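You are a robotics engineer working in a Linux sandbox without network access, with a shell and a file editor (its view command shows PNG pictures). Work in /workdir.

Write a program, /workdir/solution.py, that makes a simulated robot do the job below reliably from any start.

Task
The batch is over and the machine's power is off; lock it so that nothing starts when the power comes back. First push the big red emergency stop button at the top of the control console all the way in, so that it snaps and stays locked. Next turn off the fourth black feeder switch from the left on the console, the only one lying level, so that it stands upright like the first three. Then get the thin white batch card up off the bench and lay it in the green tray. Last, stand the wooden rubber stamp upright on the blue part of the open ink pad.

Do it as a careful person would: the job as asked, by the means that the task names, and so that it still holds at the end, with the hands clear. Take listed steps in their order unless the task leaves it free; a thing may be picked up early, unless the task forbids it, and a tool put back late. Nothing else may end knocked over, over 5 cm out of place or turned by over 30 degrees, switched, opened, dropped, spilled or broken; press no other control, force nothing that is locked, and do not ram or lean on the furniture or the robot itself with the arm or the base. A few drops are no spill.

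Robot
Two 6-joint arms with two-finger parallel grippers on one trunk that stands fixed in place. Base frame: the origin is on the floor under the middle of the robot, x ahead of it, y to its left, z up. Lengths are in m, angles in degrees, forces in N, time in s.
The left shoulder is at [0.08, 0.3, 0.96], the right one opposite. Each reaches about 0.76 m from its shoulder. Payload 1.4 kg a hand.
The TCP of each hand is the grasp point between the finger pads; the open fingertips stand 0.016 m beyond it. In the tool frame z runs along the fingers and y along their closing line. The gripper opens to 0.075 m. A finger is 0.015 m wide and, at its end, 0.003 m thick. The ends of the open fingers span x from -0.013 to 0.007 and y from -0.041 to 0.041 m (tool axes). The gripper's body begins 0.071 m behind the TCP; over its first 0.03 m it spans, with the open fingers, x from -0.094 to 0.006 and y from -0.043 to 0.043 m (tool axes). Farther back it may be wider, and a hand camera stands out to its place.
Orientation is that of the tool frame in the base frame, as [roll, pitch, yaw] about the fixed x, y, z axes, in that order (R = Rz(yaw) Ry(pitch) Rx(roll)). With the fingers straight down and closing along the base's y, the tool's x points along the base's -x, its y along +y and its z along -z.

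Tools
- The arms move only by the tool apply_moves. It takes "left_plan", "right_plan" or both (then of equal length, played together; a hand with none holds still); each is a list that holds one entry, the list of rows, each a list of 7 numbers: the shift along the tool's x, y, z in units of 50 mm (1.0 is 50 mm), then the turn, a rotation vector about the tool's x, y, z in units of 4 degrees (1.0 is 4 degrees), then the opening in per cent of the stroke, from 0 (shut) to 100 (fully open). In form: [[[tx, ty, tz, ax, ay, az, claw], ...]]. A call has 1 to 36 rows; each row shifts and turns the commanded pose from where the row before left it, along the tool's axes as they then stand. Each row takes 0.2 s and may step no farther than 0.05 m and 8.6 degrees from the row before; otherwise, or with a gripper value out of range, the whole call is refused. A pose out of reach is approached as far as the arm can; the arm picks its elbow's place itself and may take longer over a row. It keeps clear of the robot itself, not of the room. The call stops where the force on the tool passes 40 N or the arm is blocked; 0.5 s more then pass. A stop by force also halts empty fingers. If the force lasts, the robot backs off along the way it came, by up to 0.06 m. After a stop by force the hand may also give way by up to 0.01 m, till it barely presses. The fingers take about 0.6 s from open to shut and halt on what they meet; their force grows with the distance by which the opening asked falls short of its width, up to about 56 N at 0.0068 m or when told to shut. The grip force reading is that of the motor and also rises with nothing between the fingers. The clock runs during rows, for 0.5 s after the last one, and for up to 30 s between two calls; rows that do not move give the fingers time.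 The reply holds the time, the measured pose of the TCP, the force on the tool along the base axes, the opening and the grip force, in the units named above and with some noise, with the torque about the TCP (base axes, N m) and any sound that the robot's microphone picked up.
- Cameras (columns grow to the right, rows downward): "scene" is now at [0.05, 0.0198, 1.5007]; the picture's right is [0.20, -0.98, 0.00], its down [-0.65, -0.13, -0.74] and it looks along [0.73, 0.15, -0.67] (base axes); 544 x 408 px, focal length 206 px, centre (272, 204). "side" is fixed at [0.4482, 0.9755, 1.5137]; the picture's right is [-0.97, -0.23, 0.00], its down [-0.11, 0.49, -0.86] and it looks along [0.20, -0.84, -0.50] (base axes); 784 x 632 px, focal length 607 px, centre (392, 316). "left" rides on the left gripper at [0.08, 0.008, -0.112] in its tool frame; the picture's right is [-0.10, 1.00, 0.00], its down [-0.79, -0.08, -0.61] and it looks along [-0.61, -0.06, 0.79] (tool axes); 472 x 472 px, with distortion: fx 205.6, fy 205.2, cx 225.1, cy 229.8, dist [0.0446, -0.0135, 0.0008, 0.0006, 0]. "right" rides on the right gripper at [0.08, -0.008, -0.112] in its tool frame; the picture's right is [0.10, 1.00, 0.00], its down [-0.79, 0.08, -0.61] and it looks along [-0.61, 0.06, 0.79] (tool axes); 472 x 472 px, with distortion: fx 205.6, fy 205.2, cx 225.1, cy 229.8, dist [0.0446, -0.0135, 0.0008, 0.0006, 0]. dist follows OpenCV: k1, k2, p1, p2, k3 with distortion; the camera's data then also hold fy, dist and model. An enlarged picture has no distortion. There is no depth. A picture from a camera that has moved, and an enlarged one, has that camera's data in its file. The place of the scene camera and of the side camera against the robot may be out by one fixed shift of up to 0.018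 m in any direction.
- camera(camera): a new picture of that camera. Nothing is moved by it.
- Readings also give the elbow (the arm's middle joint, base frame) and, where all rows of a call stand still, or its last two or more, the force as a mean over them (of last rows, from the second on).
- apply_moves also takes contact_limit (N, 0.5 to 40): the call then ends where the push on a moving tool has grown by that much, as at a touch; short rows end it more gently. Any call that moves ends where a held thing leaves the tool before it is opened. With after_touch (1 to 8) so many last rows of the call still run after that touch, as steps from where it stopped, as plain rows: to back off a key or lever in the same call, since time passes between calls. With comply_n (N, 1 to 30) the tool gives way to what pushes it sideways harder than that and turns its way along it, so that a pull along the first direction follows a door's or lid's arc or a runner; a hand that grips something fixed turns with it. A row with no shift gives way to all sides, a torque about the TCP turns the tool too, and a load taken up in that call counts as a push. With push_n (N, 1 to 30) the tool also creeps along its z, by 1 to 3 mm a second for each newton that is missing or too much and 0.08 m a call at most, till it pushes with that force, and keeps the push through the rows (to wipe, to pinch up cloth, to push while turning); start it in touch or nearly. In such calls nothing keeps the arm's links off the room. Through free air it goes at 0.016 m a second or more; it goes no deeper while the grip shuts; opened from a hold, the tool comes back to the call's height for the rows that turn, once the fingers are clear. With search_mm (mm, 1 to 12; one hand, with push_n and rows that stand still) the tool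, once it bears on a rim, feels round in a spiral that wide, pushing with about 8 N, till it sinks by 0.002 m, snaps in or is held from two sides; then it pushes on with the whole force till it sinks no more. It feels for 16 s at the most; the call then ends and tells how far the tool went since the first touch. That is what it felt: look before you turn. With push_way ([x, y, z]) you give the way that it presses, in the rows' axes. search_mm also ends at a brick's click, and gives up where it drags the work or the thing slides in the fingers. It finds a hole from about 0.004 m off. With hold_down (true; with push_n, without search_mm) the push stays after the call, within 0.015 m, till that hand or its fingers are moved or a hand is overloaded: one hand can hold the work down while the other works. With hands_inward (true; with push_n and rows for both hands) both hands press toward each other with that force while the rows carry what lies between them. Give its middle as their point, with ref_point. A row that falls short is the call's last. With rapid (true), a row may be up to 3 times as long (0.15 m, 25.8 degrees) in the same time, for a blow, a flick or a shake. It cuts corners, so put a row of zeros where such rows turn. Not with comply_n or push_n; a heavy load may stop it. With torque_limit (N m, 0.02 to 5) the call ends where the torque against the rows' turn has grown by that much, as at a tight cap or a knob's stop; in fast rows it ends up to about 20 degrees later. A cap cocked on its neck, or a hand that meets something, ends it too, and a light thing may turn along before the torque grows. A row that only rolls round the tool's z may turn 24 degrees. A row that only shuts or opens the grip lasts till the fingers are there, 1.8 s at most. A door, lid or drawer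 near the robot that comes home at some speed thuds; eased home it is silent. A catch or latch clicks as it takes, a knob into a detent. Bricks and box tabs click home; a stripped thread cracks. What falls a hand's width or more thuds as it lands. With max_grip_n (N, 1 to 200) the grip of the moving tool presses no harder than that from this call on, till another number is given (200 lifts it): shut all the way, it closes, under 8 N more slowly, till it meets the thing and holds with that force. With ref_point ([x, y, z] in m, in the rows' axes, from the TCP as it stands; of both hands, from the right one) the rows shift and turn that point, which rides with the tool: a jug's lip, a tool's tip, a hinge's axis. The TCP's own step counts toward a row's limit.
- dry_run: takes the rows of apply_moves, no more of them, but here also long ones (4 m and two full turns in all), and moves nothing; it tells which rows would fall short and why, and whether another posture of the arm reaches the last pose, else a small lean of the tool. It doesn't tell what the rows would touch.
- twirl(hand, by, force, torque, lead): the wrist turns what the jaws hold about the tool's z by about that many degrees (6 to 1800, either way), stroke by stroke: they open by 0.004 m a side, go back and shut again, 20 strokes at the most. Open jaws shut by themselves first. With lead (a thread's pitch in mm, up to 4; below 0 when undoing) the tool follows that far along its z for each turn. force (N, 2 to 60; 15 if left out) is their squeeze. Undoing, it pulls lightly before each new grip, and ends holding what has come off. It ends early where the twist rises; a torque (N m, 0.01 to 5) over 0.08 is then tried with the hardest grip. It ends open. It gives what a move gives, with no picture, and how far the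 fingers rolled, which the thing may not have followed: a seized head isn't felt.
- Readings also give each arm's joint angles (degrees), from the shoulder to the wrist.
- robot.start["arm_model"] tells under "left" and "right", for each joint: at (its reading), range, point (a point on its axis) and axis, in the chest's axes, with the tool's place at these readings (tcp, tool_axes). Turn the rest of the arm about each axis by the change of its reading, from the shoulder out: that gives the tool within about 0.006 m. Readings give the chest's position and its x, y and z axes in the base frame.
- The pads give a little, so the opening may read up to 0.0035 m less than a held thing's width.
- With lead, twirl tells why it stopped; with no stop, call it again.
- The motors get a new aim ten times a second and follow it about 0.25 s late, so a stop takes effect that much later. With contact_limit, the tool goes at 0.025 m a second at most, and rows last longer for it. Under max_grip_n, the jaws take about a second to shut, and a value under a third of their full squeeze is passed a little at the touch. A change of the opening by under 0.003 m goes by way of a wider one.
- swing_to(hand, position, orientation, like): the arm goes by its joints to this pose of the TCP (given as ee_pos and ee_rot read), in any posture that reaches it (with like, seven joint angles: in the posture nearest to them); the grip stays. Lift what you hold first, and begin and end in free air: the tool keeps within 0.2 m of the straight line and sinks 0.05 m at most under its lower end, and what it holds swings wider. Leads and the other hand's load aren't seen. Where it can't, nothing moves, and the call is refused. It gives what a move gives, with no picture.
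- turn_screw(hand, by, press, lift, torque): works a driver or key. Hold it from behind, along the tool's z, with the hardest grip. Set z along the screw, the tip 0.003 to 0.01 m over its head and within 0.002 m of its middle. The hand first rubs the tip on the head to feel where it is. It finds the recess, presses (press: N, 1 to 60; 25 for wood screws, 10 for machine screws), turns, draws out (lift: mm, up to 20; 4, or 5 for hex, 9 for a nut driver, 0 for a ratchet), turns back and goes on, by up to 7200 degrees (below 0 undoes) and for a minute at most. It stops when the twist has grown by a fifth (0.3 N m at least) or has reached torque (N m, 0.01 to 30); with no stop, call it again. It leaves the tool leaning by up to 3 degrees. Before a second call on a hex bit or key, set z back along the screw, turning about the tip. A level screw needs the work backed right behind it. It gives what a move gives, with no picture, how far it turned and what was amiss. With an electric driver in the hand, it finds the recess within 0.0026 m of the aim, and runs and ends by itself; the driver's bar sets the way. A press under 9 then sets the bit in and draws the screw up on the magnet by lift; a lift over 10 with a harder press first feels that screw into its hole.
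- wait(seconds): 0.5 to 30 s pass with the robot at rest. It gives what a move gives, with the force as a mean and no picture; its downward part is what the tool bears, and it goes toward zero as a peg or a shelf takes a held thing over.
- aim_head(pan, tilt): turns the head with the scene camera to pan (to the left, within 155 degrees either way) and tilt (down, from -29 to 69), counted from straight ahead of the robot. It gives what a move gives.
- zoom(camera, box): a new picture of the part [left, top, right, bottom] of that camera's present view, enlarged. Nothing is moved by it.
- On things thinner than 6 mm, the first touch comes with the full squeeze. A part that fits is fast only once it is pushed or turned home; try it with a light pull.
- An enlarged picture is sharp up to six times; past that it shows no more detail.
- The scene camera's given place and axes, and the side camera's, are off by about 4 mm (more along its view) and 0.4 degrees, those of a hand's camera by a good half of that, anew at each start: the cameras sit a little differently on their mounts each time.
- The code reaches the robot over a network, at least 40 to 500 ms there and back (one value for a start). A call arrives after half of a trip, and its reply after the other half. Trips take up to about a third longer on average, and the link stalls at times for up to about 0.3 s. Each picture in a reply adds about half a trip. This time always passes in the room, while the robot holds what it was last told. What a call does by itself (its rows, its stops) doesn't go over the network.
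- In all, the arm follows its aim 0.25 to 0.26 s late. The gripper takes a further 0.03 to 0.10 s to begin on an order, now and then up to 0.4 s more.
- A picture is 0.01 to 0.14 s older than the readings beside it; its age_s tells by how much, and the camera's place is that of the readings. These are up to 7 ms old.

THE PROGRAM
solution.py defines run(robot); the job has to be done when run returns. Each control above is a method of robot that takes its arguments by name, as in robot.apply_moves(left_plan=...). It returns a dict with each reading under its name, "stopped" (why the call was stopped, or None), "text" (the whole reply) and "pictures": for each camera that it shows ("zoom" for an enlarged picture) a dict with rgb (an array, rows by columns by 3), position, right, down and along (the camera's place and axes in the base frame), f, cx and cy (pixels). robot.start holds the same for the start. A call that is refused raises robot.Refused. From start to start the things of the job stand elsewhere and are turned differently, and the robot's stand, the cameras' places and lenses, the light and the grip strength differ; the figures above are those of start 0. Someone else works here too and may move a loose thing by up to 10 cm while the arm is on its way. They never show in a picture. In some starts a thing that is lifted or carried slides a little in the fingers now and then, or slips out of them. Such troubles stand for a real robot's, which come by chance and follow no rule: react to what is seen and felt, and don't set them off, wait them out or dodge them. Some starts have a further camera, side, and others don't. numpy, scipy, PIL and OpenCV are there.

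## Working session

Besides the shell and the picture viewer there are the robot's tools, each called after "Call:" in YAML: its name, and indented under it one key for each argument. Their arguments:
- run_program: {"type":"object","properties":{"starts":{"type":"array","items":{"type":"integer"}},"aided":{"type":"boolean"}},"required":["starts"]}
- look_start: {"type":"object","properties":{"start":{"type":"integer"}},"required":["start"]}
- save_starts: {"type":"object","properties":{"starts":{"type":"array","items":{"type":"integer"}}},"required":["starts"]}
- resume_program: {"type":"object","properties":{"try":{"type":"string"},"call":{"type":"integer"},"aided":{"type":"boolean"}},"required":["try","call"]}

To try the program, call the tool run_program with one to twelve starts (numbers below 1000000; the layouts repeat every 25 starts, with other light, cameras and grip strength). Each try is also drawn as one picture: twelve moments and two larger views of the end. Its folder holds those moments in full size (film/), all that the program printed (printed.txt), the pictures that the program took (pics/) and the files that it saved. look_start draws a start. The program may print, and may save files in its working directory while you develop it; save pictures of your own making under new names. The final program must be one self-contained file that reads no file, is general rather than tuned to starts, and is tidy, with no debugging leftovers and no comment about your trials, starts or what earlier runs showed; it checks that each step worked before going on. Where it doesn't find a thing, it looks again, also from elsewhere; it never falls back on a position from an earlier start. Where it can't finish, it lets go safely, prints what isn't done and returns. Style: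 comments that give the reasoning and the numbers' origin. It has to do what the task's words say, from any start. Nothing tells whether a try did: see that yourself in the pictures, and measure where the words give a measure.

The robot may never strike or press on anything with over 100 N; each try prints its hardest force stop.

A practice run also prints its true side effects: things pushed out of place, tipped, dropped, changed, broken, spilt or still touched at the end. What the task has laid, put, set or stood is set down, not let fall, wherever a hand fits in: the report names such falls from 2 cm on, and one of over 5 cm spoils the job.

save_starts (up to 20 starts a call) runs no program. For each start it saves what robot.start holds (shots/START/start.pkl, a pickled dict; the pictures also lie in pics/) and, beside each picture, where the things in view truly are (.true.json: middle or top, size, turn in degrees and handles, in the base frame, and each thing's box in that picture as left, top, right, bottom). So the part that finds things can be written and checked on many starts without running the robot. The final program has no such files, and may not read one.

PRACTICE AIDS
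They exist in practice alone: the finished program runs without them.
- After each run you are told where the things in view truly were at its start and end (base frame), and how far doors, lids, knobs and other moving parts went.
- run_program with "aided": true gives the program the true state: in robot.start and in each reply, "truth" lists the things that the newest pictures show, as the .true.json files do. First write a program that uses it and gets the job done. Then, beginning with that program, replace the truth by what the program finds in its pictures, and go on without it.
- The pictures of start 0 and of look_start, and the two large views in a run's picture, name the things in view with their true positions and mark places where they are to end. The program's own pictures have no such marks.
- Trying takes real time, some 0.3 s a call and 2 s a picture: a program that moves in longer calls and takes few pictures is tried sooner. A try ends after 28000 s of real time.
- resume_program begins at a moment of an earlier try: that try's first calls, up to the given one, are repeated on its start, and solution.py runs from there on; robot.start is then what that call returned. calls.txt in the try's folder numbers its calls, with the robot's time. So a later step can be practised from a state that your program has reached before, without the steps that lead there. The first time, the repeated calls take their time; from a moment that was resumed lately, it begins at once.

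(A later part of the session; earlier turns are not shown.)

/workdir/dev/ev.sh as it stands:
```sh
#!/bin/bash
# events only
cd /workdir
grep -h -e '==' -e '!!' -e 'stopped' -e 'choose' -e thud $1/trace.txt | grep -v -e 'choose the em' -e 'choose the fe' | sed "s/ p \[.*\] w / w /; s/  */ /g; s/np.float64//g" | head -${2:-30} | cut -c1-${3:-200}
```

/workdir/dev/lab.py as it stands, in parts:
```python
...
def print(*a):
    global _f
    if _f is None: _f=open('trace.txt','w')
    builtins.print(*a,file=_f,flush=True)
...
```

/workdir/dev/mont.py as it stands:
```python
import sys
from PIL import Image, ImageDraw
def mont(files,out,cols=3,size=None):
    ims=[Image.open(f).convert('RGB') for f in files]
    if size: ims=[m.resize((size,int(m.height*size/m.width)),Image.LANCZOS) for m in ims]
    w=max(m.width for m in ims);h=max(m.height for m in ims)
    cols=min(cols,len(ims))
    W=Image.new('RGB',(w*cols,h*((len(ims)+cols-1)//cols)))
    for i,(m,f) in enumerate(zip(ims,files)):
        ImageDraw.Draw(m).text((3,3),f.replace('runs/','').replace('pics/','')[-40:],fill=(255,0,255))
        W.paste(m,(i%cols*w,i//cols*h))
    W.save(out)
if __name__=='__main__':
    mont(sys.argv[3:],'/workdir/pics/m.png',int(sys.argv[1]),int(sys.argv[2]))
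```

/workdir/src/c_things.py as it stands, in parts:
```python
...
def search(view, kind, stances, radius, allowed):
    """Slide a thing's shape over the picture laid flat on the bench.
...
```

View /workdir/runs/020_start0/film.png

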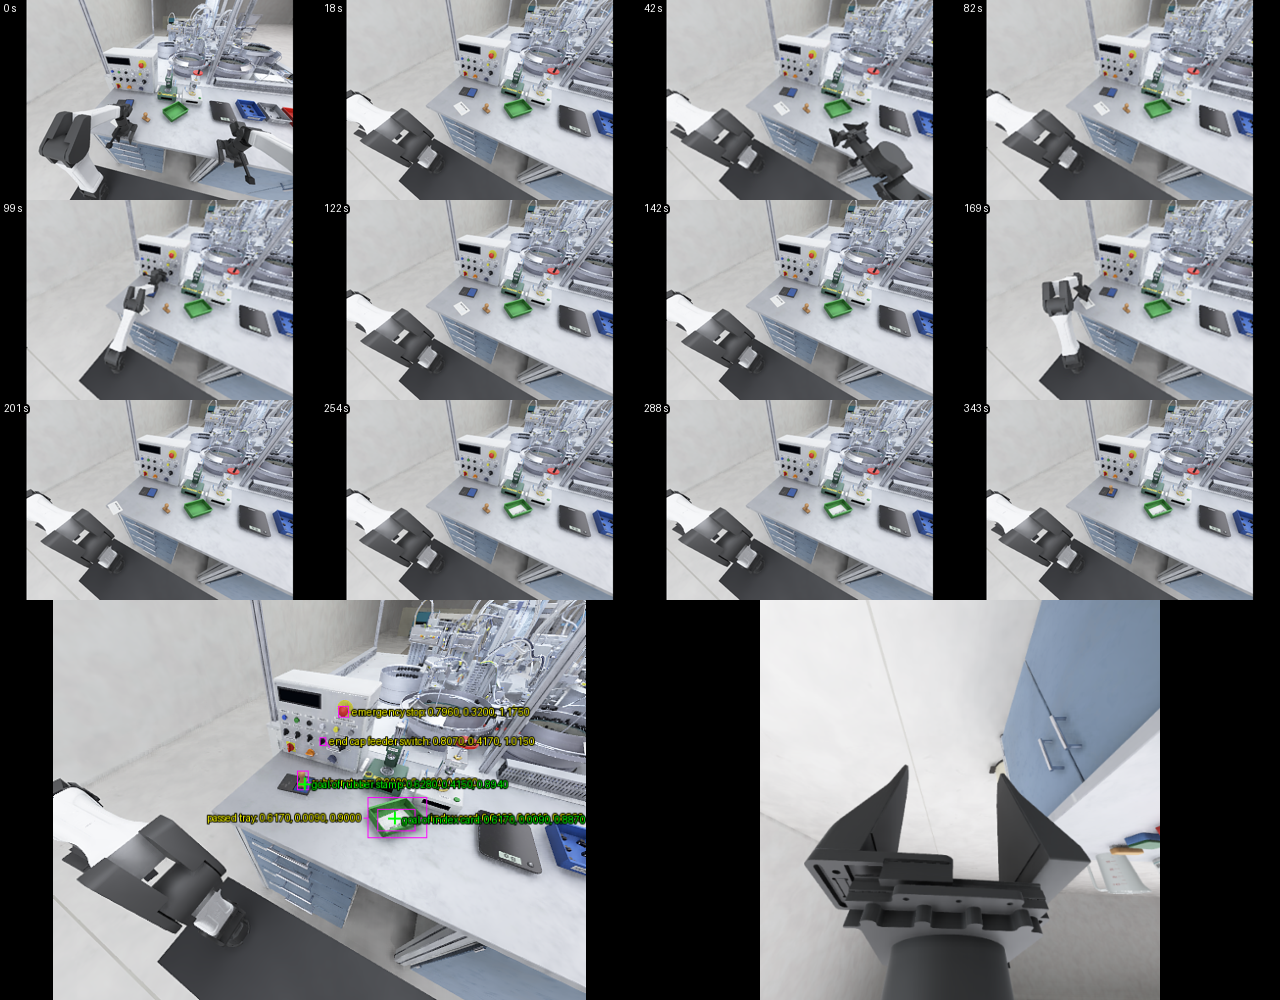

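Call:
run_program:
  starts: [26,28,30,31,32,33,34,35]

```text
start 26: the program ran to its end; ended at 282 s after 156 calls; force stops 0; side effects: none; picture: runs/021_start26/film.png
truly, at the start (base frame, m): emergency stop middle [0.738, 0.22, 1.175], slid to 0.0 (shut 0.0, open 0.008); end cap feeder switch middle [0.757, 0.317, 1.015], turned to 90.0 degrees (shut 0.0, open 90.0); index card middle [0.349, 0.188, 0.88], turned 121.0 degrees; passed tray middle [0.545, 0.098, 0.9], turned -5.0 degrees; rubber stamp middle [0.476, 0.25, 0.919], turned 121.0 degrees; ink pad top [0.569, 0.435, 0.894], turned -174.0 degrees; kitchen scale tare button middle [0.564, -0.515, 0.899], slid to -0.0 (shut 0.0, open 0.002); ink pad middle [0.573, 0.399, 0.888], turned -174.0 degrees; kitchen scale middle [0.65, -0.46, 0.889], turned -90.0 degrees
truly, at the end (base frame, m): emergency stop middle [0.746, 0.22, 1.175], slid to 0.008 (shut 0.0, open 0.008); end cap feeder switch middle [0.757, 0.317, 1.015], turned to -0.0 degrees (shut 0.0, open 90.0); index card middle [0.55, 0.107, 0.883], turned 176.0 degrees; passed tray middle [0.545, 0.098, 0.9], turned -5.0 degrees; rubber stamp middle [0.562, 0.435, 0.933], turned -172.0 degrees; ink pad top [0.569, 0.435, 0.894], turned -174.0 degrees
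truly, parts that move: emergency stop slides from 0 (shut) to 8 (open) mm: 0 at the start, 0 to 8 on the way, 8 at the end; end cap feeder switch turns from 0 (shut) to 90 (open) degrees: 90 at the start, -0 to 90 on the way, -0 at the end; kitchen scale tare button slides from 0 (shut) to 2 (open) mm: -0 at the start, -0 to -0 on the way, -0 at the end; valve body feeder switch turns from 0 (shut) to 90 (open) degrees: 0 at the start, 0 to 0 on the way, 0 at the end; index button slides from 0 (shut) to 4 (open) mm: -0 at the start, -0 to -0 on the way, -0 at the end; stop button slides from 0 (shut) to 4 (open) mm: -0 at the start, -0 to -0 on the way, -0 at the end; slides button slides from 0 (shut) to 4 (open) mm: -0 at the start, -0 to -0 on the way, -0 at the end; main housing feeder switch turns from 0 (shut) to 90 (open) degrees: 0 at the start, 0 to 0 on the way, 0 at the end
All four steps are done.

start 28: the program ran to its end; ended at 303 s after 169 calls; force stops 0; side effects: none; picture: runs/021_start28/film.png
truly, at the start (base frame, m): emergency stop middle [0.791, 0.253, 1.175], slid to 0.0 (shut 0.0, open 0.008); end cap feeder switch middle [0.736, 0.335, 1.015], turned to 90.0 degrees (shut 0.0, open 90.0); index card middle [0.51, 0.071, 0.88], turned 59.0 degrees; passed tray middle [0.691, -0.117, 0.9], turned 15.0 degrees; rubber stamp middle [0.64, 0.078, 0.919], turned 34.0 degrees; ink pad top [0.398, 0.226, 0.894], turned -149.0 degrees; ink pad middle [0.416, 0.195, 0.888], turned -149.0 degrees; main switch middle [0.606, 0.465, 0.932], turned to 0.0 degrees (shut 0.0, open 90.0); spare housing feeder switch middle [0.596, 0.475, 1.015], turned to 0.0 degrees (shut 0.0, open 90.0); main housing feeder switch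 middle [0.642, 0.429, 1.015], turned to 0.0 degrees (shut 0.0, open 90.0); reset button middle [0.599, 0.479, 1.085], slid to -0.0 (shut 0.0, open 0.004); air shut-off valve middle [0.692, 0.381, 0.932], turned to 90.0 degrees (shut 0.0, open 90.0); start button middle [0.646, 0.432, 1.085], slid to -0.0 (shut 0.0, open 0.004); valve body feeder switch middle [0.689, 0.382, 1.015], turned to 0.0 degrees (shut 0.0, open 90.0); stop button middle [0.692, 0.385, 1.085], slid to -0.0 (shut 0.0, open 0.004)
truly, at the end (base frame, m): emergency stop middle [0.796, 0.259, 1.175], slid to 0.008 (shut 0.0, open 0.008); end cap feeder switch middle [0.736, 0.335, 1.015], turned to 0.0 degrees (shut 0.0, open 90.0); index card middle [0.698, -0.124, 0.883], turned 20.0 degrees; passed tray middle [0.691, -0.117, 0.9], turned 15.0 degrees; rubber stamp middle [0.387, 0.232, 0.933], turned 29.0 degrees; ink pad top [0.398, 0.226, 0.894], turned -149.0 degrees
truly, parts that move: emergency stop slides from 0 (shut) to 8 (open) mm: 0 at the start, 0 to 8 on the way, 8 at the end; end cap feeder switch turns from 0 (shut) to 90 (open) degrees: 90 at the start, -0 to 90 on the way, 0 at the end; main switch turns from 0 (shut) to 90 (open) degrees: 0 at the start, 0 to 0 on the way, 0 at the end; spare housing feeder switch turns from 0 (shut) to 90 (open) degrees: 0 at the start, 0 to 0 on the way, 0 at the end; main housing feeder switch turns from 0 (shut) to 90 (open) degrees: 0 at the start, 0 to 0 on the way, 0 at the end; reset button slides from 0 (shut) to 4 (open) mm: -0 at the start, -0 to -0 on the way, -0 at the end; air shut-off valve turns from 0 (shut) to 90 (open) degrees: 90 at the start, 90 to 90 on the way, 90 at the end; start button slides from 0 (shut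) to 4 (open) mm: -0 at the start, -0 to -0 on the way, -0 at the end
All four steps are done.

start 30: the program ran to its end; ended at 324 s after 173 calls; force stops 0; side effects: none; picture: runs/021_start30/film.png
truly, at the start (base frame, m): emergency stop middle [0.788, -0.23, 1.175], slid to 0.0 (shut 0.0, open 0.008); end cap feeder switch middle [0.807, -0.133, 1.015], turned to 90.0 degrees (shut 0.0, open 90.0); index card middle [0.519, -0.242, 0.88], turned 180.0 degrees; passed tray middle [0.522, -0.481, 0.9], turned -144.0 degrees; rubber stamp middle [0.525, -0.322, 0.919], turned -168.0 degrees; ink pad top [0.474, 0.039, 0.894], turned -167.0 degrees; ink pad middle [0.482, 0.004, 0.888], turned -167.0 degrees; tools drawer middle [0.581, -0.23, 0.766], slid to 0.0 (shut 0.0, open 0.4); keys drawer middle [0.581, -0.23, 0.651], slid to 0.0 (shut 0.0, open 0.4)
truly, at the end (base frame, m): emergency stop middle [0.796, -0.23, 1.175], slid to 0.008 (shut 0.0, open 0.008); end cap feeder switch middle [0.807, -0.133, 1.015], turned to 0.1 degrees (shut 0.0, open 90.0); index card middle [0.534, -0.488, 0.883], turned -143.0 degrees; passed tray middle [0.522, -0.481, 0.9], turned -144.0 degrees; rubber stamp middle [0.468, 0.033, 0.933], turned -167.0 degrees; ink pad top [0.474, 0.039, 0.894], turned -167.0 degrees
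truly, parts that move: emergency stop slides from 0 (shut) to 8 (open) mm: 0 at the start, 0 to 8 on the way, 8 at the end; end cap feeder switch turns from 0 (shut) to 90 (open) degrees: 90 at the start, -0 to 90 on the way, 0.1 at the end; tools drawer slides from 0 (shut) to 400 (open) mm: 0 at the start, 0 to 0 on the way, 0 at the end; keys drawer slides from 0 (shut) to 400 (open) mm: 0 at the start, 0 to 0 on the way, 0 at the end; reset button slides from 0 (shut) to 4 (open) mm: -0 at the start, -0 to -0 on the way, -0 at the end; spare housing feeder switch turns from 0 (shut) to 90 (open) degrees: 0 at the start, 0 to 0 on the way, 0 at the end; start button slides from 0 (shut) to 4 (open) mm: -0 at the start, -0 to -0 on the way, -0 at the end; main housing feeder switch turns from 0 (shut) to 90 (open) degrees: 0 at the start, 0 to 0 on the way, 0 at the end
Looking again: the right hand does not find the card where it was
All four steps are done.

start 31: the program ran to its end; ended at 289 s after 161 calls; force stops 0; side effects: none; picture: runs/021_start31/film.png
truly, at the start (base frame, m): emergency stop middle [0.788, -0.23, 1.175], slid to 0.0 (shut 0.0, open 0.008); end cap feeder switch middle [0.807, -0.133, 1.015], turned to 90.0 degrees (shut 0.0, open 90.0); index card middle [0.411, -0.223, 0.88], turned 89.0 degrees; passed tray middle [0.616, -0.445, 0.9], turned 24.0 degrees; rubber stamp middle [0.587, -0.271, 0.919], turned 179.0 degrees; ink pad top [0.571, -0.014, 0.894], turned -164.0 degrees; tools drawer middle [0.581, -0.23, 0.766], slid to 0.0 (shut 0.0, open 0.4); keys drawer middle [0.581, -0.23, 0.651], slid to 0.0 (shut 0.0, open 0.4); ink pad middle [0.581, -0.049, 0.888], turned -164.0 degrees
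truly, at the end (base frame, m): emergency stop middle [0.796, -0.23, 1.175], slid to 0.008 (shut 0.0, open 0.008); end cap feeder switch middle [0.807, -0.133, 1.015], turned to 0.0 degrees (shut 0.0, open 90.0); index card middle [0.625, -0.451, 0.883], turned 30.0 degrees; passed tray middle [0.616, -0.445, 0.9], turned 24.0 degrees; rubber stamp middle [0.567, -0.01, 0.933], turned -163.0 degrees; ink pad top [0.571, -0.014, 0.894], turned -164.0 degrees
truly, parts that move: emergency stop slides from 0 (shut) to 8 (open) mm: 0 at the start, 0 to 8 on the way, 8 at the end; end cap feeder switch turns from 0 (shut) to 90 (open) degrees: 90 at the start, -0 to 90 on the way, 0 at the end; tools drawer slides from 0 (shut) to 400 (open) mm: 0 at the start, 0 to 0 on the way, 0 at the end; keys drawer slides from 0 (shut) to 400 (open) mm: 0 at the start, 0 to 0 on the way, 0 at the end; spare housing feeder switch turns from 0 (shut) to 90 (open) degrees: 0 at the start, 0 to 0 on the way, 0 at the end; reset button slides from 0 (shut) to 4 (open) mm: -0 at the start, -0 to -0 on the way, -0 at the end; main housing feeder switch turns from 0 (shut) to 90 (open) degrees: 0 at the start, 0 to 0 on the way, 0 at the end; start button slides from 0 (shut) to 4 (open) mm: -0 at the start, -0 to -0 on the way, -0 at the end
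All four steps are done.

start 32: the program ran to its end; ended at 388 s after 200 calls; force stops 0; side effects: none; picture: runs/021_start32/film.png
truly, at the start (base frame, m): emergency stop middle [0.788, 0.27, 1.175], slid to 0.0 (shut 0.0, open 0.008); end cap feeder switch middle [0.807, 0.367, 1.015], turned to 90.0 degrees (shut 0.0, open 90.0); index card middle [0.465, 0.292, 0.88], turned 114.0 degrees; passed tray middle [0.613, 0.024, 0.9], turned 161.0 degrees; rubber stamp middle [0.62, 0.299, 0.919], turned 117.0 degrees; ink pad top [0.374, 0.483, 0.894], turned -168.0 degrees; ink pad middle [0.381, 0.448, 0.888], turned -168.0 degrees; tools drawer middle [0.581, 0.27, 0.766], slid to 0.0 (shut 0.0, open 0.4); kitchen scale tare button middle [0.614, -0.465, 0.899], slid to -0.0 (shut 0.0, open 0.002); keys drawer middle [0.581, 0.27, 0.651], slid to 0.0 (shut 0.0, open 0.4); kitchen scale middle [0.7, -0.41, 0.889], turned -90.0 degrees
truly, at the end (base frame, m): emergency stop middle [0.796, 0.27, 1.175], slid to 0.008 (shut 0.0, open 0.008); end cap feeder switch middle [0.807, 0.367, 1.015], turned to -0.0 degrees (shut 0.0, open 90.0); index card middle [0.625, 0.037, 0.883], turned 158.0 degrees; passed tray middle [0.612, 0.029, 0.9], turned 160.0 degrees; rubber stamp middle [0.365, 0.473, 0.933], turned -167.0 degrees; ink pad top [0.374, 0.483, 0.894], turned -168.0 degrees; ink pad middle [0.381, 0.448, 0.888], turned -168.0 degrees
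truly, parts that move: emergency stop slides from 0 (shut) to 8 (open) mm: 0 at the start, 0 to 8 on the way, 8 at the end; end cap feeder switch turns from 0 (shut) to 90 (open) degrees: 90 at the start, -0 to 90 on the way, -0 at the end; tools drawer slides from 0 (shut) to 400 (open) mm: 0 at the start, 0 to 0 on the way, 0 at the end; kitchen scale tare button slides from 0 (shut) to 2 (open) mm: -0 at the start, -0 to -0 on the way, -0 at the end; keys drawer slides from 0 (shut) to 400 (open) mm: 0 at the start, 0 to 0 on the way, 0 at the end; index button slides from 0 (shut) to 4 (open) mm: -0 at the start, -0 to -0 on the way, -0 at the end; slides button slides from 0 (shut) to 4 (open) mm: -0 at the start, -0 to -0 on the way, -0 at the end; valve body feeder switch turns from 0 (shut) to 90 (open) degrees: 0 at the start, 0 to 0 on the way, 0 at the end
All four steps are done.

start 33: the program ran to its end; ended at 578 s after 248 calls; force stops 0; side effects: none; picture: runs/021_start33/film.png
truly, at the start (base frame, m): emergency stop middle [0.788, -0.23, 1.175], slid to 0.0 (shut 0.0, open 0.008); end cap feeder switch middle [0.807, -0.133, 1.015], turned to 90.0 degrees (shut 0.0, open 90.0); index card middle [0.476, -0.254, 0.88], turned -16.0 degrees; passed tray middle [0.455, -0.464, 0.9], turned -166.0 degrees; rubber stamp middle [0.682, -0.319, 0.919], turned -81.0 degrees; ink pad top [0.556, 0.026, 0.894], turned -168.0 degrees; tools drawer middle [0.581, -0.23, 0.766], slid to 0.0 (shut 0.0, open 0.4); ink pad middle [0.564, -0.009, 0.888], turned -168.0 degrees; keys drawer middle [0.581, -0.23, 0.651], slid to 0.0 (shut 0.0, open 0.4)
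truly, at the end (base frame, m): emergency stop middle [0.796, -0.23, 1.175], slid to 0.008 (shut 0.0, open 0.008); end cap feeder switch middle [0.807, -0.133, 1.015], turned to 0.0 degrees (shut 0.0, open 90.0); index card middle [0.461, -0.464, 0.883], turned 4.0 degrees; passed tray middle [0.455, -0.464, 0.9], turned -166.0 degrees; rubber stamp middle [0.552, 0.02, 0.933], turned 3.0 degrees; ink pad top [0.556, 0.026, 0.894], turned -168.0 degrees
truly, parts that move: emergency stop slides from 0 (shut) to 8 (open) mm: 0 at the start, 0 to 8 on the way, 8 at the end; end cap feeder switch turns from 0 (shut) to 90 (open) degrees: 90 at the start, -0 to 90 on the way, 0 at the end; tools drawer slides from 0 (shut) to 400 (open) mm: 0 at the start, 0 to 0 on the way, 0 at the end; keys drawer slides from 0 (shut) to 400 (open) mm: 0 at the start, 0 to 0 on the way, 0 at the end; reset button slides from 0 (shut) to 4 (open) mm: -0 at the start, -0 to -0 on the way, -0 at the end; spare housing feeder switch turns from 0 (shut) to 90 (open) degrees: 0 at the start, 0 to 0 on the way, 0 at the end; start button slides from 0 (shut) to 4 (open) mm: -0 at the start, -0 to -0 on the way, -0 at the end; main housing feeder switch turns from 0 (shut) to 90 (open) degrees: 0 at the start, 0 to 0 on the way, 0 at the end
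Looking again: the right arm cannot reach along that line
Looking again: the right arm cannot reach along that line
Looking again: the right arm cannot reach along that line
All four steps are done.

start 34: the program ran to its end; ended at 289 s after 140 calls; force stops 0; side effects: none; picture: runs/021_start34/film.png
truly, at the start (base frame, m): emergency stop middle [0.788, 0.32, 1.175], slid to 0.0 (shut 0.0, open 0.008); end cap feeder switch middle [0.807, 0.417, 1.015], turned to 90.0 degrees (shut 0.0, open 90.0); index card middle [0.388, 0.246, 0.88], turned 124.0 degrees; passed tray middle [0.542, 0.039, 0.9], turned -107.0 degrees; rubber stamp middle [0.707, 0.279, 0.919], turned 16.0 degrees; ink pad top [0.599, 0.463, 0.894], turned -57.0 degrees; tools drawer middle [0.581, 0.32, 0.766], slid to 0.0 (shut 0.0, open 0.4); kitchen scale tare button middle [0.614, -0.415, 0.899], slid to -0.0 (shut 0.0, open 0.002); ink pad middle [0.63, 0.483, 0.888], turned -57.0 degrees; keys drawer middle [0.581, 0.32, 0.651], slid to 0.0 (shut 0.0, open 0.4); kitchen scale middle [0.7, -0.36, 0.889], turned -90.0 degrees
truly, at the end (base frame, m): emergency stop middle [0.796, 0.32, 1.175], slid to 0.008 (shut 0.0, open 0.008); end cap feeder switch middle [0.807, 0.417, 1.015], turned to -0.0 degrees (shut 0.0, open 90.0); index card middle [0.558, 0.037, 0.883], turned 75.0 degrees; passed tray middle [0.545, 0.037, 0.9], turned -106.0 degrees; rubber stamp middle [0.598, 0.46, 0.933], turned 124.0 degrees; ink pad top [0.599, 0.463, 0.894], turned -57.0 degrees
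truly, parts that move: emergency stop slides from 0 (shut) to 8 (open) mm: 0 at the start, 0 to 8 on the way, 8 at the end; end cap feeder switch turns from 0 (shut) to 90 (open) degrees: 90 at the start, -0 to 90 on the way, -0 at the end; tools drawer slides from 0 (shut) to 400 (open) mm: 0 at the start, 0 to 0 on the way, 0 at the end; kitchen scale tare button slides from 0 (shut) to 2 (open) mm: -0 at the start, -0 to -0 on the way, -0 at the end; keys drawer slides from 0 (shut) to 400 (open) mm: 0 at the start, 0 to 0 on the way, 0 at the end; slides button slides from 0 (shut) to 4 (open) mm: -0 at the start, -0 to -0 on the way, -0 at the end; index button slides from 0 (shut) to 4 (open) mm: -0 at the start, -0 to -0 on the way, -0 at the end; feed rate knob turns from -120 (shut) to 120 (open) degrees: 0 at the start, 0 to 0 on the way, 0 at the end
All four steps are done.

start 35: the program ran to its end; ended at 301 s after 167 calls; force stops 1, the hardest at 40 N; side effects: none; picture: runs/021_start35/film.png
truly, at the start (base frame, m): emergency stop middle [0.791, 0.253, 1.175], slid to 0.0 (shut 0.0, open 0.008); end cap feeder switch middle [0.736, 0.335, 1.015], turned to 90.0 degrees (shut 0.0, open 90.0); index card middle [0.533, 0.035, 0.88], turned 19.0 degrees; passed tray middle [0.718, -0.091, 0.9], turned -142.0 degrees; rubber stamp middle [0.682, 0.174, 0.919], turned -149.0 degrees; ink pad top [0.482, 0.223, 0.894], turned -34.0 degrees; ink pad middle [0.502, 0.253, 0.888], turned -34.0 degrees; main switch middle [0.606, 0.465, 0.932], turned to 0.0 degrees (shut 0.0, open 90.0); spare housing feeder switch middle [0.596, 0.475, 1.015], turned to 0.0 degrees (shut 0.0, open 90.0); main housing feeder switch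 middle [0.642, 0.429, 1.015], turned to 0.0 degrees (shut 0.0, open 90.0); reset button middle [0.599, 0.479, 1.085], slid to -0.0 (shut 0.0, open 0.004); air shut-off valve middle [0.692, 0.381, 0.932], turned to 90.0 degrees (shut 0.0, open 90.0); start button middle [0.646, 0.432, 1.085], slid to -0.0 (shut 0.0, open 0.004); valve body feeder switch middle [0.689, 0.382, 1.015], turned to 0.0 degrees (shut 0.0, open 90.0); stop button middle [0.692, 0.385, 1.085], slid to -0.0 (shut 0.0, open 0.004)
truly, at the end (base frame, m): emergency stop middle [0.796, 0.259, 1.175], slid to 0.008 (shut 0.0, open 0.008); end cap feeder switch middle [0.736, 0.335, 1.015], turned to -0.0 degrees (shut 0.0, open 90.0); index card middle [0.732, -0.087, 0.883], turned 31.0 degrees; passed tray middle [0.718, -0.091, 0.9], turned -142.0 degrees; rubber stamp middle [0.478, 0.232, 0.933], turned 147.0 degrees; ink pad top [0.482, 0.223, 0.894], turned -34.0 degrees
truly, parts that move: emergency stop slides from 0 (shut) to 8 (open) mm: 0 at the start, 0 to 8 on the way, 8 at the end; end cap feeder switch turns from 0 (shut) to 90 (open) degrees: 90 at the start, -0 to 90 on the way, -0 at the end; main switch turns from 0 (shut) to 90 (open) degrees: 0 at the start, 0 to 0 on the way, 0 at the end; spare housing feeder switch turns from 0 (shut) to 90 (open) degrees: 0 at the start, 0 to 0 on the way, 0 at the end; main housing feeder switch turns from 0 (shut) to 90 (open) degrees: 0 at the start, 0 to 0 on the way, 0 at the end; reset button slides from 0 (shut) to 4 (open) mm: -0 at the start, -0 to -0 on the way, -0 at the end; air shut-off valve turns from 0 (shut) to 90 (open) degrees: 90 at the start, 90 to 90 on the way, 90 at the end; start button slides from 0 (shut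) to 4 (open) mm: -0 at the start, -0 to -0 on the way, -0 at the end
Looking again: the left hand does not find the card where it was
All four steps are done.
```

```bash
cd /workdir && for s in 26 28 30 31 32 33 34 35; do echo "--- $s"; dev/ev.sh runs/021_start$s 40 170 | grep -v -e choose -e set_down -e stamp_move; done
```

```text
--- 26
 == pinch right angle -110 pitch 18 roll -90 bite 0.019 turn 0 inset 0.016 rating 2.34
 == lay -0.25 card [ 4. 10. 36.] tilt 35 goal [0.5489 0.0812 0.9389]
 == stamp_in_hand (array([-2.6, -1.6, 4.4]), array([ 1. , -2.2, 0.4]))
--- 28
 == pinch right angle -40 pitch 18 roll -90 bite 0.022 turn 0 inset 0.016 rating 2.72
 == lay 0.24 card [ 1. -10. 31.] tilt 40 goal [ 0.6425 -0.1228 0.9328]
 == stamp_in_hand (array([-4.2, -4. , 1.9]), array([-1.9, -2.4, -1.1]))
--- 30
!! Trouble the right hand does not find the card where it was
 == pinch right angle -210 pitch 18 roll -90 bite 0.021 turn 0 inset 0.037 rating 2.62
 == lay 0.12 card [ 2. -9. 33.] tilt 35 goal [ 0.4779 -0.511 0.9431]
 == stamp_in_hand (array([-2.9, 1.6, -0. ]), array([ 1.2, -0.2, 0.2]))
--- 31
 == pinch right angle -90 pitch 18 roll -90 bite 0.017 turn 0 inset 0.017 rating 1.90
 == lay 0.26 card [ 8. -9. 27.] tilt 40 goal [ 0.6187 -0.418 0.9302]
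 == stamp_in_hand (array([-0.5, 2.2, 3.8]), array([ 0.6, -0.4, 0.5]))
--- 32
 == best_turn ((1.4090263421536087), 20)
 == pinch left angle -110 pitch 18 roll 90 bite 0.017 turn 20 inset 0.015 rating 1.56
 == pinch left angle -130 pitch 18 roll 90 bite 0.022 turn 0 inset 0.012 rating 2.03
 == lay 0.11 card [ -0. -13. 34.] tilt 45 goal [0.5821 0.0341 0.9358]
 == stamp_in_hand (array([-5.3, -1. , 3.3]), array([ 1.1, -1.6, 0.5]))
--- 33
 == pinch right angle -20 pitch 18 roll -90 bite 0.022 turn 0 inset 0.017 rating 2.72
 == lay -0.10 card [ 9. -2. 36.] tilt 30 goal [ 0.4261 -0.4513 0.9466]
 == stamp_in_hand (array([-1.3, 3.7, 5.3]), array([ 1.3, -1.1, 1.2]))
!! Trouble the right arm cannot reach along that line
 == stamp_in_hand (array([-3.1, 0.8, 3.8]), array([ 1.3, -1.4, 0.4]))
!! Trouble the right arm cannot reach along that line
 == stamp_in_hand (array([-0.3, 2.8, 3. ]), array([ 1.4, -1.6, 0.5]))
!! Trouble the right arm cannot reach along that line
 == stamp_in_hand (array([-2.7, 1.6, 3.7]), array([ 0. , -1.4, 0.2]))
--- 34
 == pinch left angle -100 pitch 18 roll 90 bite 0.018 turn 0 inset 0.012 rating 2.39
 == lay 0.33 card [ 1. -10. 31.] tilt 40 goal [0.5276 0.0477 0.9275]
 == stamp_in_hand (array([-2.2, -0.6, 2.5]), array([ 0.1, -0.9, -0.8]))
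--- 35
 72.1 l press<press<push_stop 4 w 0.0 0.0 ['heard: click', 'stopped in row 4 (left hand): the force on the tool passed its limit at 40 N (the readings are from after the 
!! Trouble the left hand does not find the card where it was
 == pinch right angle 0 pitch 18 roll 90 bite 0.022 turn 0 inset 0.016 rating 2.58
 == lay 0.02 card [ 8. -1. 35.] tilt 30 goal [ 0.6905 -0.1152 0.9404]
 == stamp_in_hand (array([-1.9, -1.5, 7.2]), array([-4.2, -2.8, -2.8]))
```

```bash
cd /workdir && grep -n -B14 -A6 'cannot reach' runs/021_start33/trace.txt | head -44 | cut -c1-200 | sed 's/  */ /g'; echo; grep -h 'surprise' runs/02[01]_*/trace.txt | awk '{print $2}' | sort -n | tr '\n' ' '; echo; grep -B3 'does not find' runs/021_start3[05]/trace.txt | grep surprise; grep -h -o "'[a-z][^']*'" runs/02[01]_*/trace.txt | sed 's/[0-9.-]\+/N/g' | cut -c1-150 | sort | uniq -c | sort -rn | head -20
```

```text
218- 324.2 r line<settle<pick_stamp 1 p [ 0.6964 -0.3169 0.9394] lag [ 0. -1. -2.] F [-7. -1. -1.] tq [0.06, 0.02, 0.01] w 0.0621 0.1 
219- 326.6 r grip<pick_stamp<move_stamp 3 p [ 0.6965 -0.3173 0.9395] lag [ 0. -1. -2.] F [-4. -1. 0.] tq [0.01, 0.04, 0.03] w 0.0301 45.7 {'max_grip_n': 50} 
220- 328.5 r line<move<pick_stamp 4 p [ 0.6988 -0.3167 0.9652] lag [-3. -1. 4.] F [-5. -1. -2.] tq [-0.02, -0.07, 0.06] w 0.0301 45.6 
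221- choose the pad with the stamp {'right': (5, 10, 2.0)}
222- 336.3 r carry<stand_on_pad<move_stamp 34 p [0.5724 0.0289 0.9834] lag [-3. 2. -2.] F [5. 1. 1.] tq [-0.11, 0.1, -0.11] w 0.0301 46.3 
223- search pad f 205 score 0.63 [0.5691 0.032 0.8802] 10
224- search pad f 309 score 0.65 [0.5691 0.032 0.8802] 10
225- fit #38 blue agree 0.97 n 62
226- surprise 0.5 [-1.9 -3. 5.1] [1.7 0.7 0.5]
227- learn agree 0.97 n 62 tool moved [ 0.1 4.3 -5.2] [-1. -0.7 0. ] left [-0.3 -0.2 -0.2] [0.7 0. 0.5] err [ 0.3 -0. 0.1 -0.6 0.4 1.8] [12. 0. -2. -0. -2. 1.]
228- note pad [0.5688 0.0287 0.8802] 13 console frame [-0.2633 0.2564] 13
229- fit #39 wood agree 0.98 n 89
230- == stamp_in_hand (array([-1.3, 3.7, 5.3]), array([ 1.3, -1.1, 1.2]))
231- == set_down [0.567 0.0324 0.9522] tool z [-0.3561 -0.7581 -0.5463]
232:!! Trouble the right arm cannot reach along that line
233- == set_down [ 0.6964 -0.3169 0.9394] tool z [ 0.7338 -0.4256 -0.5296]
234- 346.8 r carry<set_down<sd 34 p [ 0.6935 -0.3164 0.9528] lag [ 1. -4. -3.] F [2. 2. 3.] tq [0.02, 0.17, 0.07] w 0.0301 46.3 
235- 348.0 r line<move<set_down 1 p [ 0.6959 -0.3156 0.9517] lag [ 1. -5. 3.] F [-13. -2. -3.] tq [0.01, -0.07, 0.11] w 0.0301 46.1 
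236- 350.1 r line<move<set_down 5 p [ 0.6954 -0.3192 0.9395] lag [ 1. -3. -2.] F [-1. 1. 1.] tq [0.03, 0.08, 0.01] w 0.0301 46.3 
237- 352.0 r grip<release<set_down 3 p [ 0.6963 -0.3193 0.9395] lag [-0. -3. -2.] F [0. 1. 1.] tq [0.02, 0.11, 0.06] w 0.0621 0.1 
238- 355.6 r line<release<set_down 13 p [ 0.6996 -0.3184 0.9968] lag [-3. -2. 8.] F [-4. -1. -3.] tq [-0.02, -0.07, -0.05] w 0.0621 0.1 
--
266- 392.0 r line<pick_stamp<move_stamp 11 p [ 0.6952 -0.3172 0.9399] lag [-2. -1. -8.] F [-0. -0. 1.] tq [0.01, 0.07, 0.04] w 0.0621 0.1 
267- 394.5 r grip<pick_stamp<move_stamp 3 p [ 0.6955 -0.3178 0.9383] lag [-2. -1. -7.] F [-1. -1. 3.] tq [0.07, 0.14, 0.02] w 0.0301 45.0 {'max_grip_n': 50} 
268- 396.6 r line<move<pick_stamp 5 p [ 0.6953 -0.3188 0.9526] lag [-1. 0. 16.] F [-2. -1. -2.] tq [-0.01, -0.05, 0.01] w 0.0301 45.6 
269- choose the pad with the stamp {'right': (3, 10, 1.6)}
270- 404.7 r carry<stand_on_pad<move_stamp 35 p [0.5728 0.0238 0.9846] lag [-4. 4. 0.] F [-5. -3. -2.] tq [-0.01, -0.02, -0.03] w 0.0301 45.3 
271- search pad f 205 score 0.58 [0.5691 0.0349 0.8802] 10
272- search pad f 311 score 0.64 [0.5691 0.0319 0.8802] 10
273- fit #44 blue agree 0.94 n 72
274- surprise 0.4 [-0.2 -2.3 4.6] [1.4 0.2 0.4]
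275- learn agree 0.94 n 72 tool moved [-0.7 3.3 -4.6] [-0.9 -0.2 -0.2] left [-0.4 -0.5 -0.1] [0.5 0. 0.2] err [ 0.4 -0.1 0. -0.7 1. 2.2] [11. 0. -2. -0. -2. 2.]
276- note pad [0.5687 0.0285 0.8802] 12 console frame [-0.2633 0.2562] 12
277- fit #45 wood agree 0.92 n 83
278- == stamp_in_hand (array([-3.1, 0.8, 3.8]), array([ 1.3, -1.4, 0.4]))
279- == set_down [0.5673 0.0342 0.9504] tool z [-0.1989 -0.8081 -0.5544]
280:!! Trouble the right arm cannot reach along that line
281- == set_down [ 0.6952 -0.3172 0.9399] tool z [ 0.8321 -0.1496 -0.5341]
282- 415.4 r carry<set_down<sd 35 p [ 0.6936 -0.3177 0.9533] lag [-1. -2. -2.] F [3. 1. 2.] tq [-0.04, 0.12, 0.01] w 0.0301 46.2 
283- 416.6 r line<move<set_down 1 p [ 0.6957 -0.3183 0.9532] lag [ 1. -1. 5.] F [-9. -0. -2.] tq [0.0, 0.07, -0.01] w 0.0301 45.6 
284- 418.7 r line<move<set_down 5 p [ 0.6933 -0.318 0.9378] lag [-0. -2. 1.] F [2. 0. 1.] tq [0.03, 0.09, -0.01] w 0.0301 45.5 
285- 420.6 r grip<release<set_down 3 p [ 0.6933 -0.3182 0.9377] lag [-0. -1. 1.] F [1. 0. 2.] tq [0.0, 0.14, 0.0] w 0.0621 0.0 
286- 424.3 r line<release<set_down 13 p [ 0.6973 -0.3174 0.9919] lag [-3. -2. 14.] F [-6. -1. -3.] tq [0.03, -0.12, 0.04] w 0.0621 0.0 
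--

0.1 0.1 0.1 0.1 0.1 0.1 0.1 0.1 0.2 0.2 0.2 0.2 0.2 0.2 0.3 0.3 0.3 0.4 0.4 0.4 0.4 0.4 0.4 0.4 0.4 0.5 0.5 0.5 0.5 0.5 0.5 0.5 0.5 0.5 0.5 0.5 0.6 0.6 0.6 0.6 0.6 0.6 0.6 0.7 0.7 0.7 0.7 0.7 0.7 0.7 0.7 0.7 0.8 0.8 0.8 0.8 0.8 0.8 0.9 0.9 0.9 0.9 0.9 1.1 1.2 1.3 1.4 1.5 1.6 1.7 1.7 1.9 3.8 12.7 19.6 
runs/021_start30/trace.txt-   surprise 12.7 [37.3 49.2  0.1] [-0.2 -0.1  0.1]
     49 'left'
     46 'right'
     34 'max_grip_n'
     20 'heard: click'
      3 'left hand out of reach, approached as far as the arm can: row N (row N: joint N at its end (N is at the shoulder); short by N m and N degrees)'
      2 'right hand out of reach, approached as far as the arm can: row N (row N: joint N at its end (N is at the shoulder); short by N m and N degrees)'
      1 'stopped in row N (left hand): the force on the tool passed its limit at N N (the readings are from after the stop); the commanded pose is now the mea
      1 'right hand out of reach, approached as far as the arm can: row N (row N: the arm is stretched; short by N m and N degrees)'
```

```bash
cd /workdir && grep -B12 -A8 'does not find' runs/021_start35/trace.txt | cut -c1-170 | sed 's/  */ /g'; grep -h 'out of reach' runs/02[01]_*/trace.txt | sed 's/ p \[.*\] w / w /; s/hand out of reach, approached as far as the arm can//' | cut -c1-220; grep -h 'note card' runs/020_start4/trace.txt | cut -c1-60
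```

```text
 fit #18 wood agree 0.68 n 47
 note stamp [0.6891 0.168 0.8769] 26 console frame [-0.1646 0.0222] -19
 choose the card {'left': (33, 195, 1.3), 'right': (15, 195, 1.1)}
 144.9 l sweep<travel<take 40 p [0.5466 0.0475 0.9582] lag [ 2. 3. -9.] F [-10. 4. -2.] tq [-0.01, -0.1, 0.1] w 0.0 10.4 
 search card f 205 score 0.60 [0.5423 0.0246 0.8769] 18
 search card f 346 score 0.60 [0.5423 0.0246 0.8769] 18
 fit #19 pale agree 0.83 n 159
 surprise 0.5 [-2.1 -5.5 1. ] [-0.9 0. -0.6]
 learn agree 0.83 n 159 tool moved [ 1.6 4.5 -1. ] [ 0.7 -0.1 0.3] left [-0.2 -0.1 -0.1] [-0.2 -0.1 -0.3] err [ 0.2 0.2 -0.2 1.4 0.5 -0.5] [12. -4. -3. -1. 0. 0.
 note card [0.5421 0.0305 0.8769] 19 console frame [-0.3658 0.0286] -26
 147.5 l line<slide_card<move_card 4 p [0.5469 0.048 0.9102] lag [-1. -2. 7.] F [ 9. -4. 2.] tq [0.08, 0.05, -0.03] w 0.0 10.2 
 search card f 205 score 0.12 [0.5401 0.1485 0.8769] 24
!! Trouble the left hand does not find the card where it was
 155.8 l sweep<travel<park 36 p [0.0518 0.5343 1.0303] lag [-1. -4. 0.] F [0. 1. 1.] tq [0.08, -0.02, 0.05] w 0.0 9.5 
 search card f 226 score 0.65 [0.45 0.0518 0.8769] 18
 search card f 1128 score 0.56 [0.45 0.0518 0.8769] 18
 fit #20 pale agree 0.88 n 135
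 note card [0.4506 0.0525 0.8769] 19 console frame [-0.415 0.1088] -26
 search tray f 226 score 0.81 [ 0.724 -0.1022 0.8769] 40
 search tray f 1128 score 0.85 [ 0.724 -0.0982 0.8769] 40
 fit #21 green agree 0.52 n 37
   8.5 r fold_arms<_run_code<_run_module_as_main 5 w 0.075 0.0  ['right : row 5 (row 5: joint 4 at its end (1 is at the shoulder); short by 0.01 m and 0.0 degrees)']
   1.7 l fold_arms<_run_code<_run_module_as_main 5 w 0.075 0.0  ['left : row 5 (row 5: joint 4 at its end (1 is at the shoulder); short by 0.01 m and 0.0 degrees)']
 110.1 r grip<turn_switch<work_at 3 w 0.0319 0.0  ['right : row 1 (row 1: the arm is stretched; short by 0.0 m and 3.0 degrees)']
   1.7 l fold_arms<_run_code<_run_module_as_main 5 w 0.075 0.1  ['left : row 5 (row 5: joint 4 at its end (1 is at the shoulder); short by 0.01 m and 0.0 degrees)']
   1.9 l fold_arms<_run_code<_run_module_as_main 5 w 0.075 0.1  ['left : row 5 (row 5: joint 4 at its end (1 is at the shoulder); short by 0.01 m and 0.0 degrees)']
   8.6 r fold_arms<_run_code<_run_module_as_main 5 w 0.075 0.0  ['right : row 5 (row 5: joint 4 at its end (1 is at the shoulder); short by 0.011 m and 0.0 degrees)']
   note card [0.3947 0.2694 0.8782] 179 console frame [-0.38
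   note card [0.3947 0.2694 0.8782] 179 console frame [-0.38
   note card [0.3953 0.2689 0.8782] 180 console frame [-0.38
   note card [0.3956 0.2686 0.8782] 180 console frame [-0.38
   note card [0.3038 0.2701 0.8782] 180 console frame [-0.47
   note card [0.3029 0.271  0.8782] 179 console frame [-0.47
   note card [0.3012 0.2705 0.8782] 179 console frame [-0.47
   note card [0.4851 0.0245 0.8782] 159 console frame [-0.29
   note card [0.4851 0.0245 0.8782] 159 console frame [-0.29
   note card [0.4851 0.0245 0.8782] 159 console frame [-0.29
```

```bash
cd /workdir && cat > dev/agree.py <<'E'
import sys,re,collections
d=collections.defaultdict(list)
for f in sys.argv[1:]:
    last=''
    for l in open(f+'/trace.txt'):
        m=re.search(r'search (.*) f (\d+) score',l)
        if m: last='head' if int(m[2])>600 else 'hand'
        m=re.search(r'fit #(\d+) (\w+) agree ([\d.]+) n (\d+)',l)
        if m: d[m[2],last].append((float(m[3]),int(m[4]),f.split('/')[-1][2:].replace('start',''),int(m[1]))); last=''
for k,v in sorted(d.items()):
    v.sort(); print(k,len(v),' '.join('%.2f/%d@%s#%d'%x for x in v[:6]))
E
python3 dev/agree.py runs/02[01]_*; python3 dev/mont.py 3 420 runs/021_start35/fit21.jpg runs/021_start35/fit18.jpg runs/021_start35/fit22.jpg
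```

```text
('blue', 'hand') 13 0.89/39@1_31#42 0.92/59@1_28#44 0.93/54@1_26#40 0.94/47@1_35#44 0.94/72@1_33#44 0.95/53@1_30#44
('blue', 'head') 69 0.67/43@0_0#62 0.74/55@0_0#3 0.74/55@0_0#17 0.74/55@0_0#23 0.74/55@0_0#31 0.74/55@0_0#38
('dark', '') 40 0.88/243@0_4#7 0.89/243@0_0#7 0.89/244@0_4#11 0.89/245@0_0#11 0.89/245@0_4#10 0.89/245@0_4#14
('green', 'hand') 10 0.80/51@1_33#29 0.83/57@1_30#35 0.88/53@1_28#29 0.92/45@1_31#33 0.92/48@0_0#34 0.94/50@1_32#39
('green', 'head') 69 0.51/36@1_33#30 0.51/36@1_33#34 0.51/36@1_33#40 0.51/36@1_33#52 0.51/36@1_33#58 0.51/36@1_35#16
('pale', 'hand') 54 0.36/56@1_30#29 0.75/152@1_32#20 0.76/135@0_4#21 0.77/144@1_32#32 0.77/145@1_32#31 0.77/150@1_34#20
('pale', 'head') 79 0.14/19@1_28#39 0.14/19@1_28#48 0.20/32@1_32#40 0.20/32@1_32#45 0.20/32@1_32#52 0.36/41@1_30#27
('paper', 'head') 10 0.91/52@1_34#32 0.95/76@0_4#32 1.00/36@0_0#40 1.00/47@1_30#39 1.00/48@1_31#37 1.00/49@1_33#33
('red', '') 70 0.78/166@1_28#5 0.79/161@1_31#6 0.80/180@1_31#5 0.85/176@1_31#12 0.86/177@1_31#13 0.87/167@0_4#13
('wood', '') 25 0.43/37@1_35#48 0.46/32@1_35#49 0.59/43@1_31#45 0.59/46@1_31#46 0.60/44@1_31#47 0.61/45@1_31#43
('wood', 'hand') 14 0.72/77@1_35#43 0.77/91@1_26#39 0.77/103@1_31#41 0.80/97@0_0#46 0.80/105@0_0#52 0.86/108@1_33#49
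('wood', 'head') 69 0.60/62@1_31#50 0.61/39@0_0#63 0.67/61@1_31#36 0.68/47@1_35#4 0.68/47@1_35#18 0.68/47@1_35#23
```

View /workdir/pics/m.png

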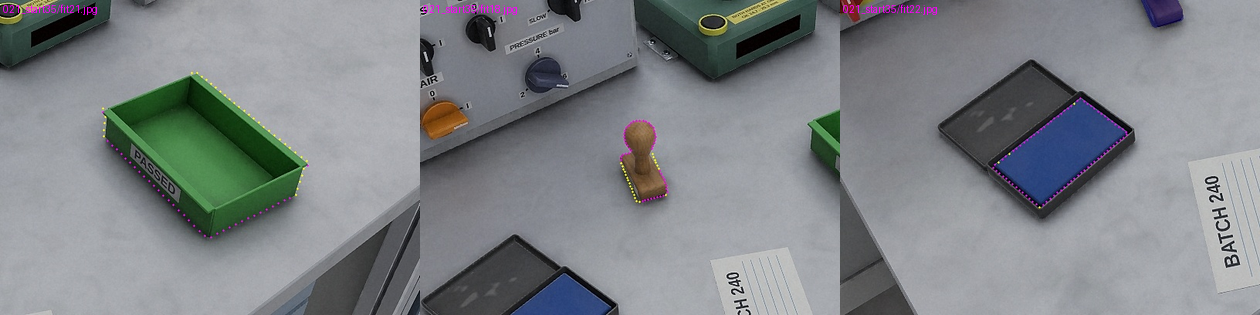

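```bash
cd /workdir && python3 dev/mont.py 3 420 runs/021_start30/fit27.jpg runs/021_start30/fit29.jpg runs/021_start32/fit40.jpg runs/021_start28/fit39.jpg runs/021_start35/fit48.jpg runs/021_start31/fit45.jpg; grep -A3 -B3 -e '#27' -e '#29' runs/021_start30/trace.txt | cut -c1-150
```

```text
 196.9 r line<draw<slide_card 6 p [ 0.3606 -0.2412  0.9289] lag [ 2. -1.  3.] F [ 1. -1. -2.] tq [0.03, -0.05, 0.01] w 0.0 0.3  
   search card f 205 score 0.33 [ 0.5177 -0.2957  0.8832] -174
   search card f 784 score 0.52 [ 0.5197 -0.2917  0.8832] -168
   fit #27 pale agree 0.36 n 41
   search card f 205 score 0.19 [ 0.5577 -0.2957  0.8832] 174
   search card f 890 score 0.52 [ 0.5177 -0.2917  0.8832] -168
   fit #28 pale agree 0.40 n 46
   search card f 205 score 0.19 [ 0.4337 -0.2797  0.8832] 0
   search card f 542 score 0.34 [ 0.4037 -0.2797  0.8832] 0
   fit #29 pale agree 0.36 n 56
 204.8 r sweep<travel<park 22 p [ 0.0422 -0.5462  1.0315] lag [-0. -2. -1.] F [ 1.  0. -1.] tq [-0.02, 0.0, -0.07] w 0.0 0.0  
   search card f 216 score 0.65 [ 0.3779 -0.235   0.8832] 180
   search card f 1079 score 0.57 [ 0.3759 -0.235   0.8832] 180
```

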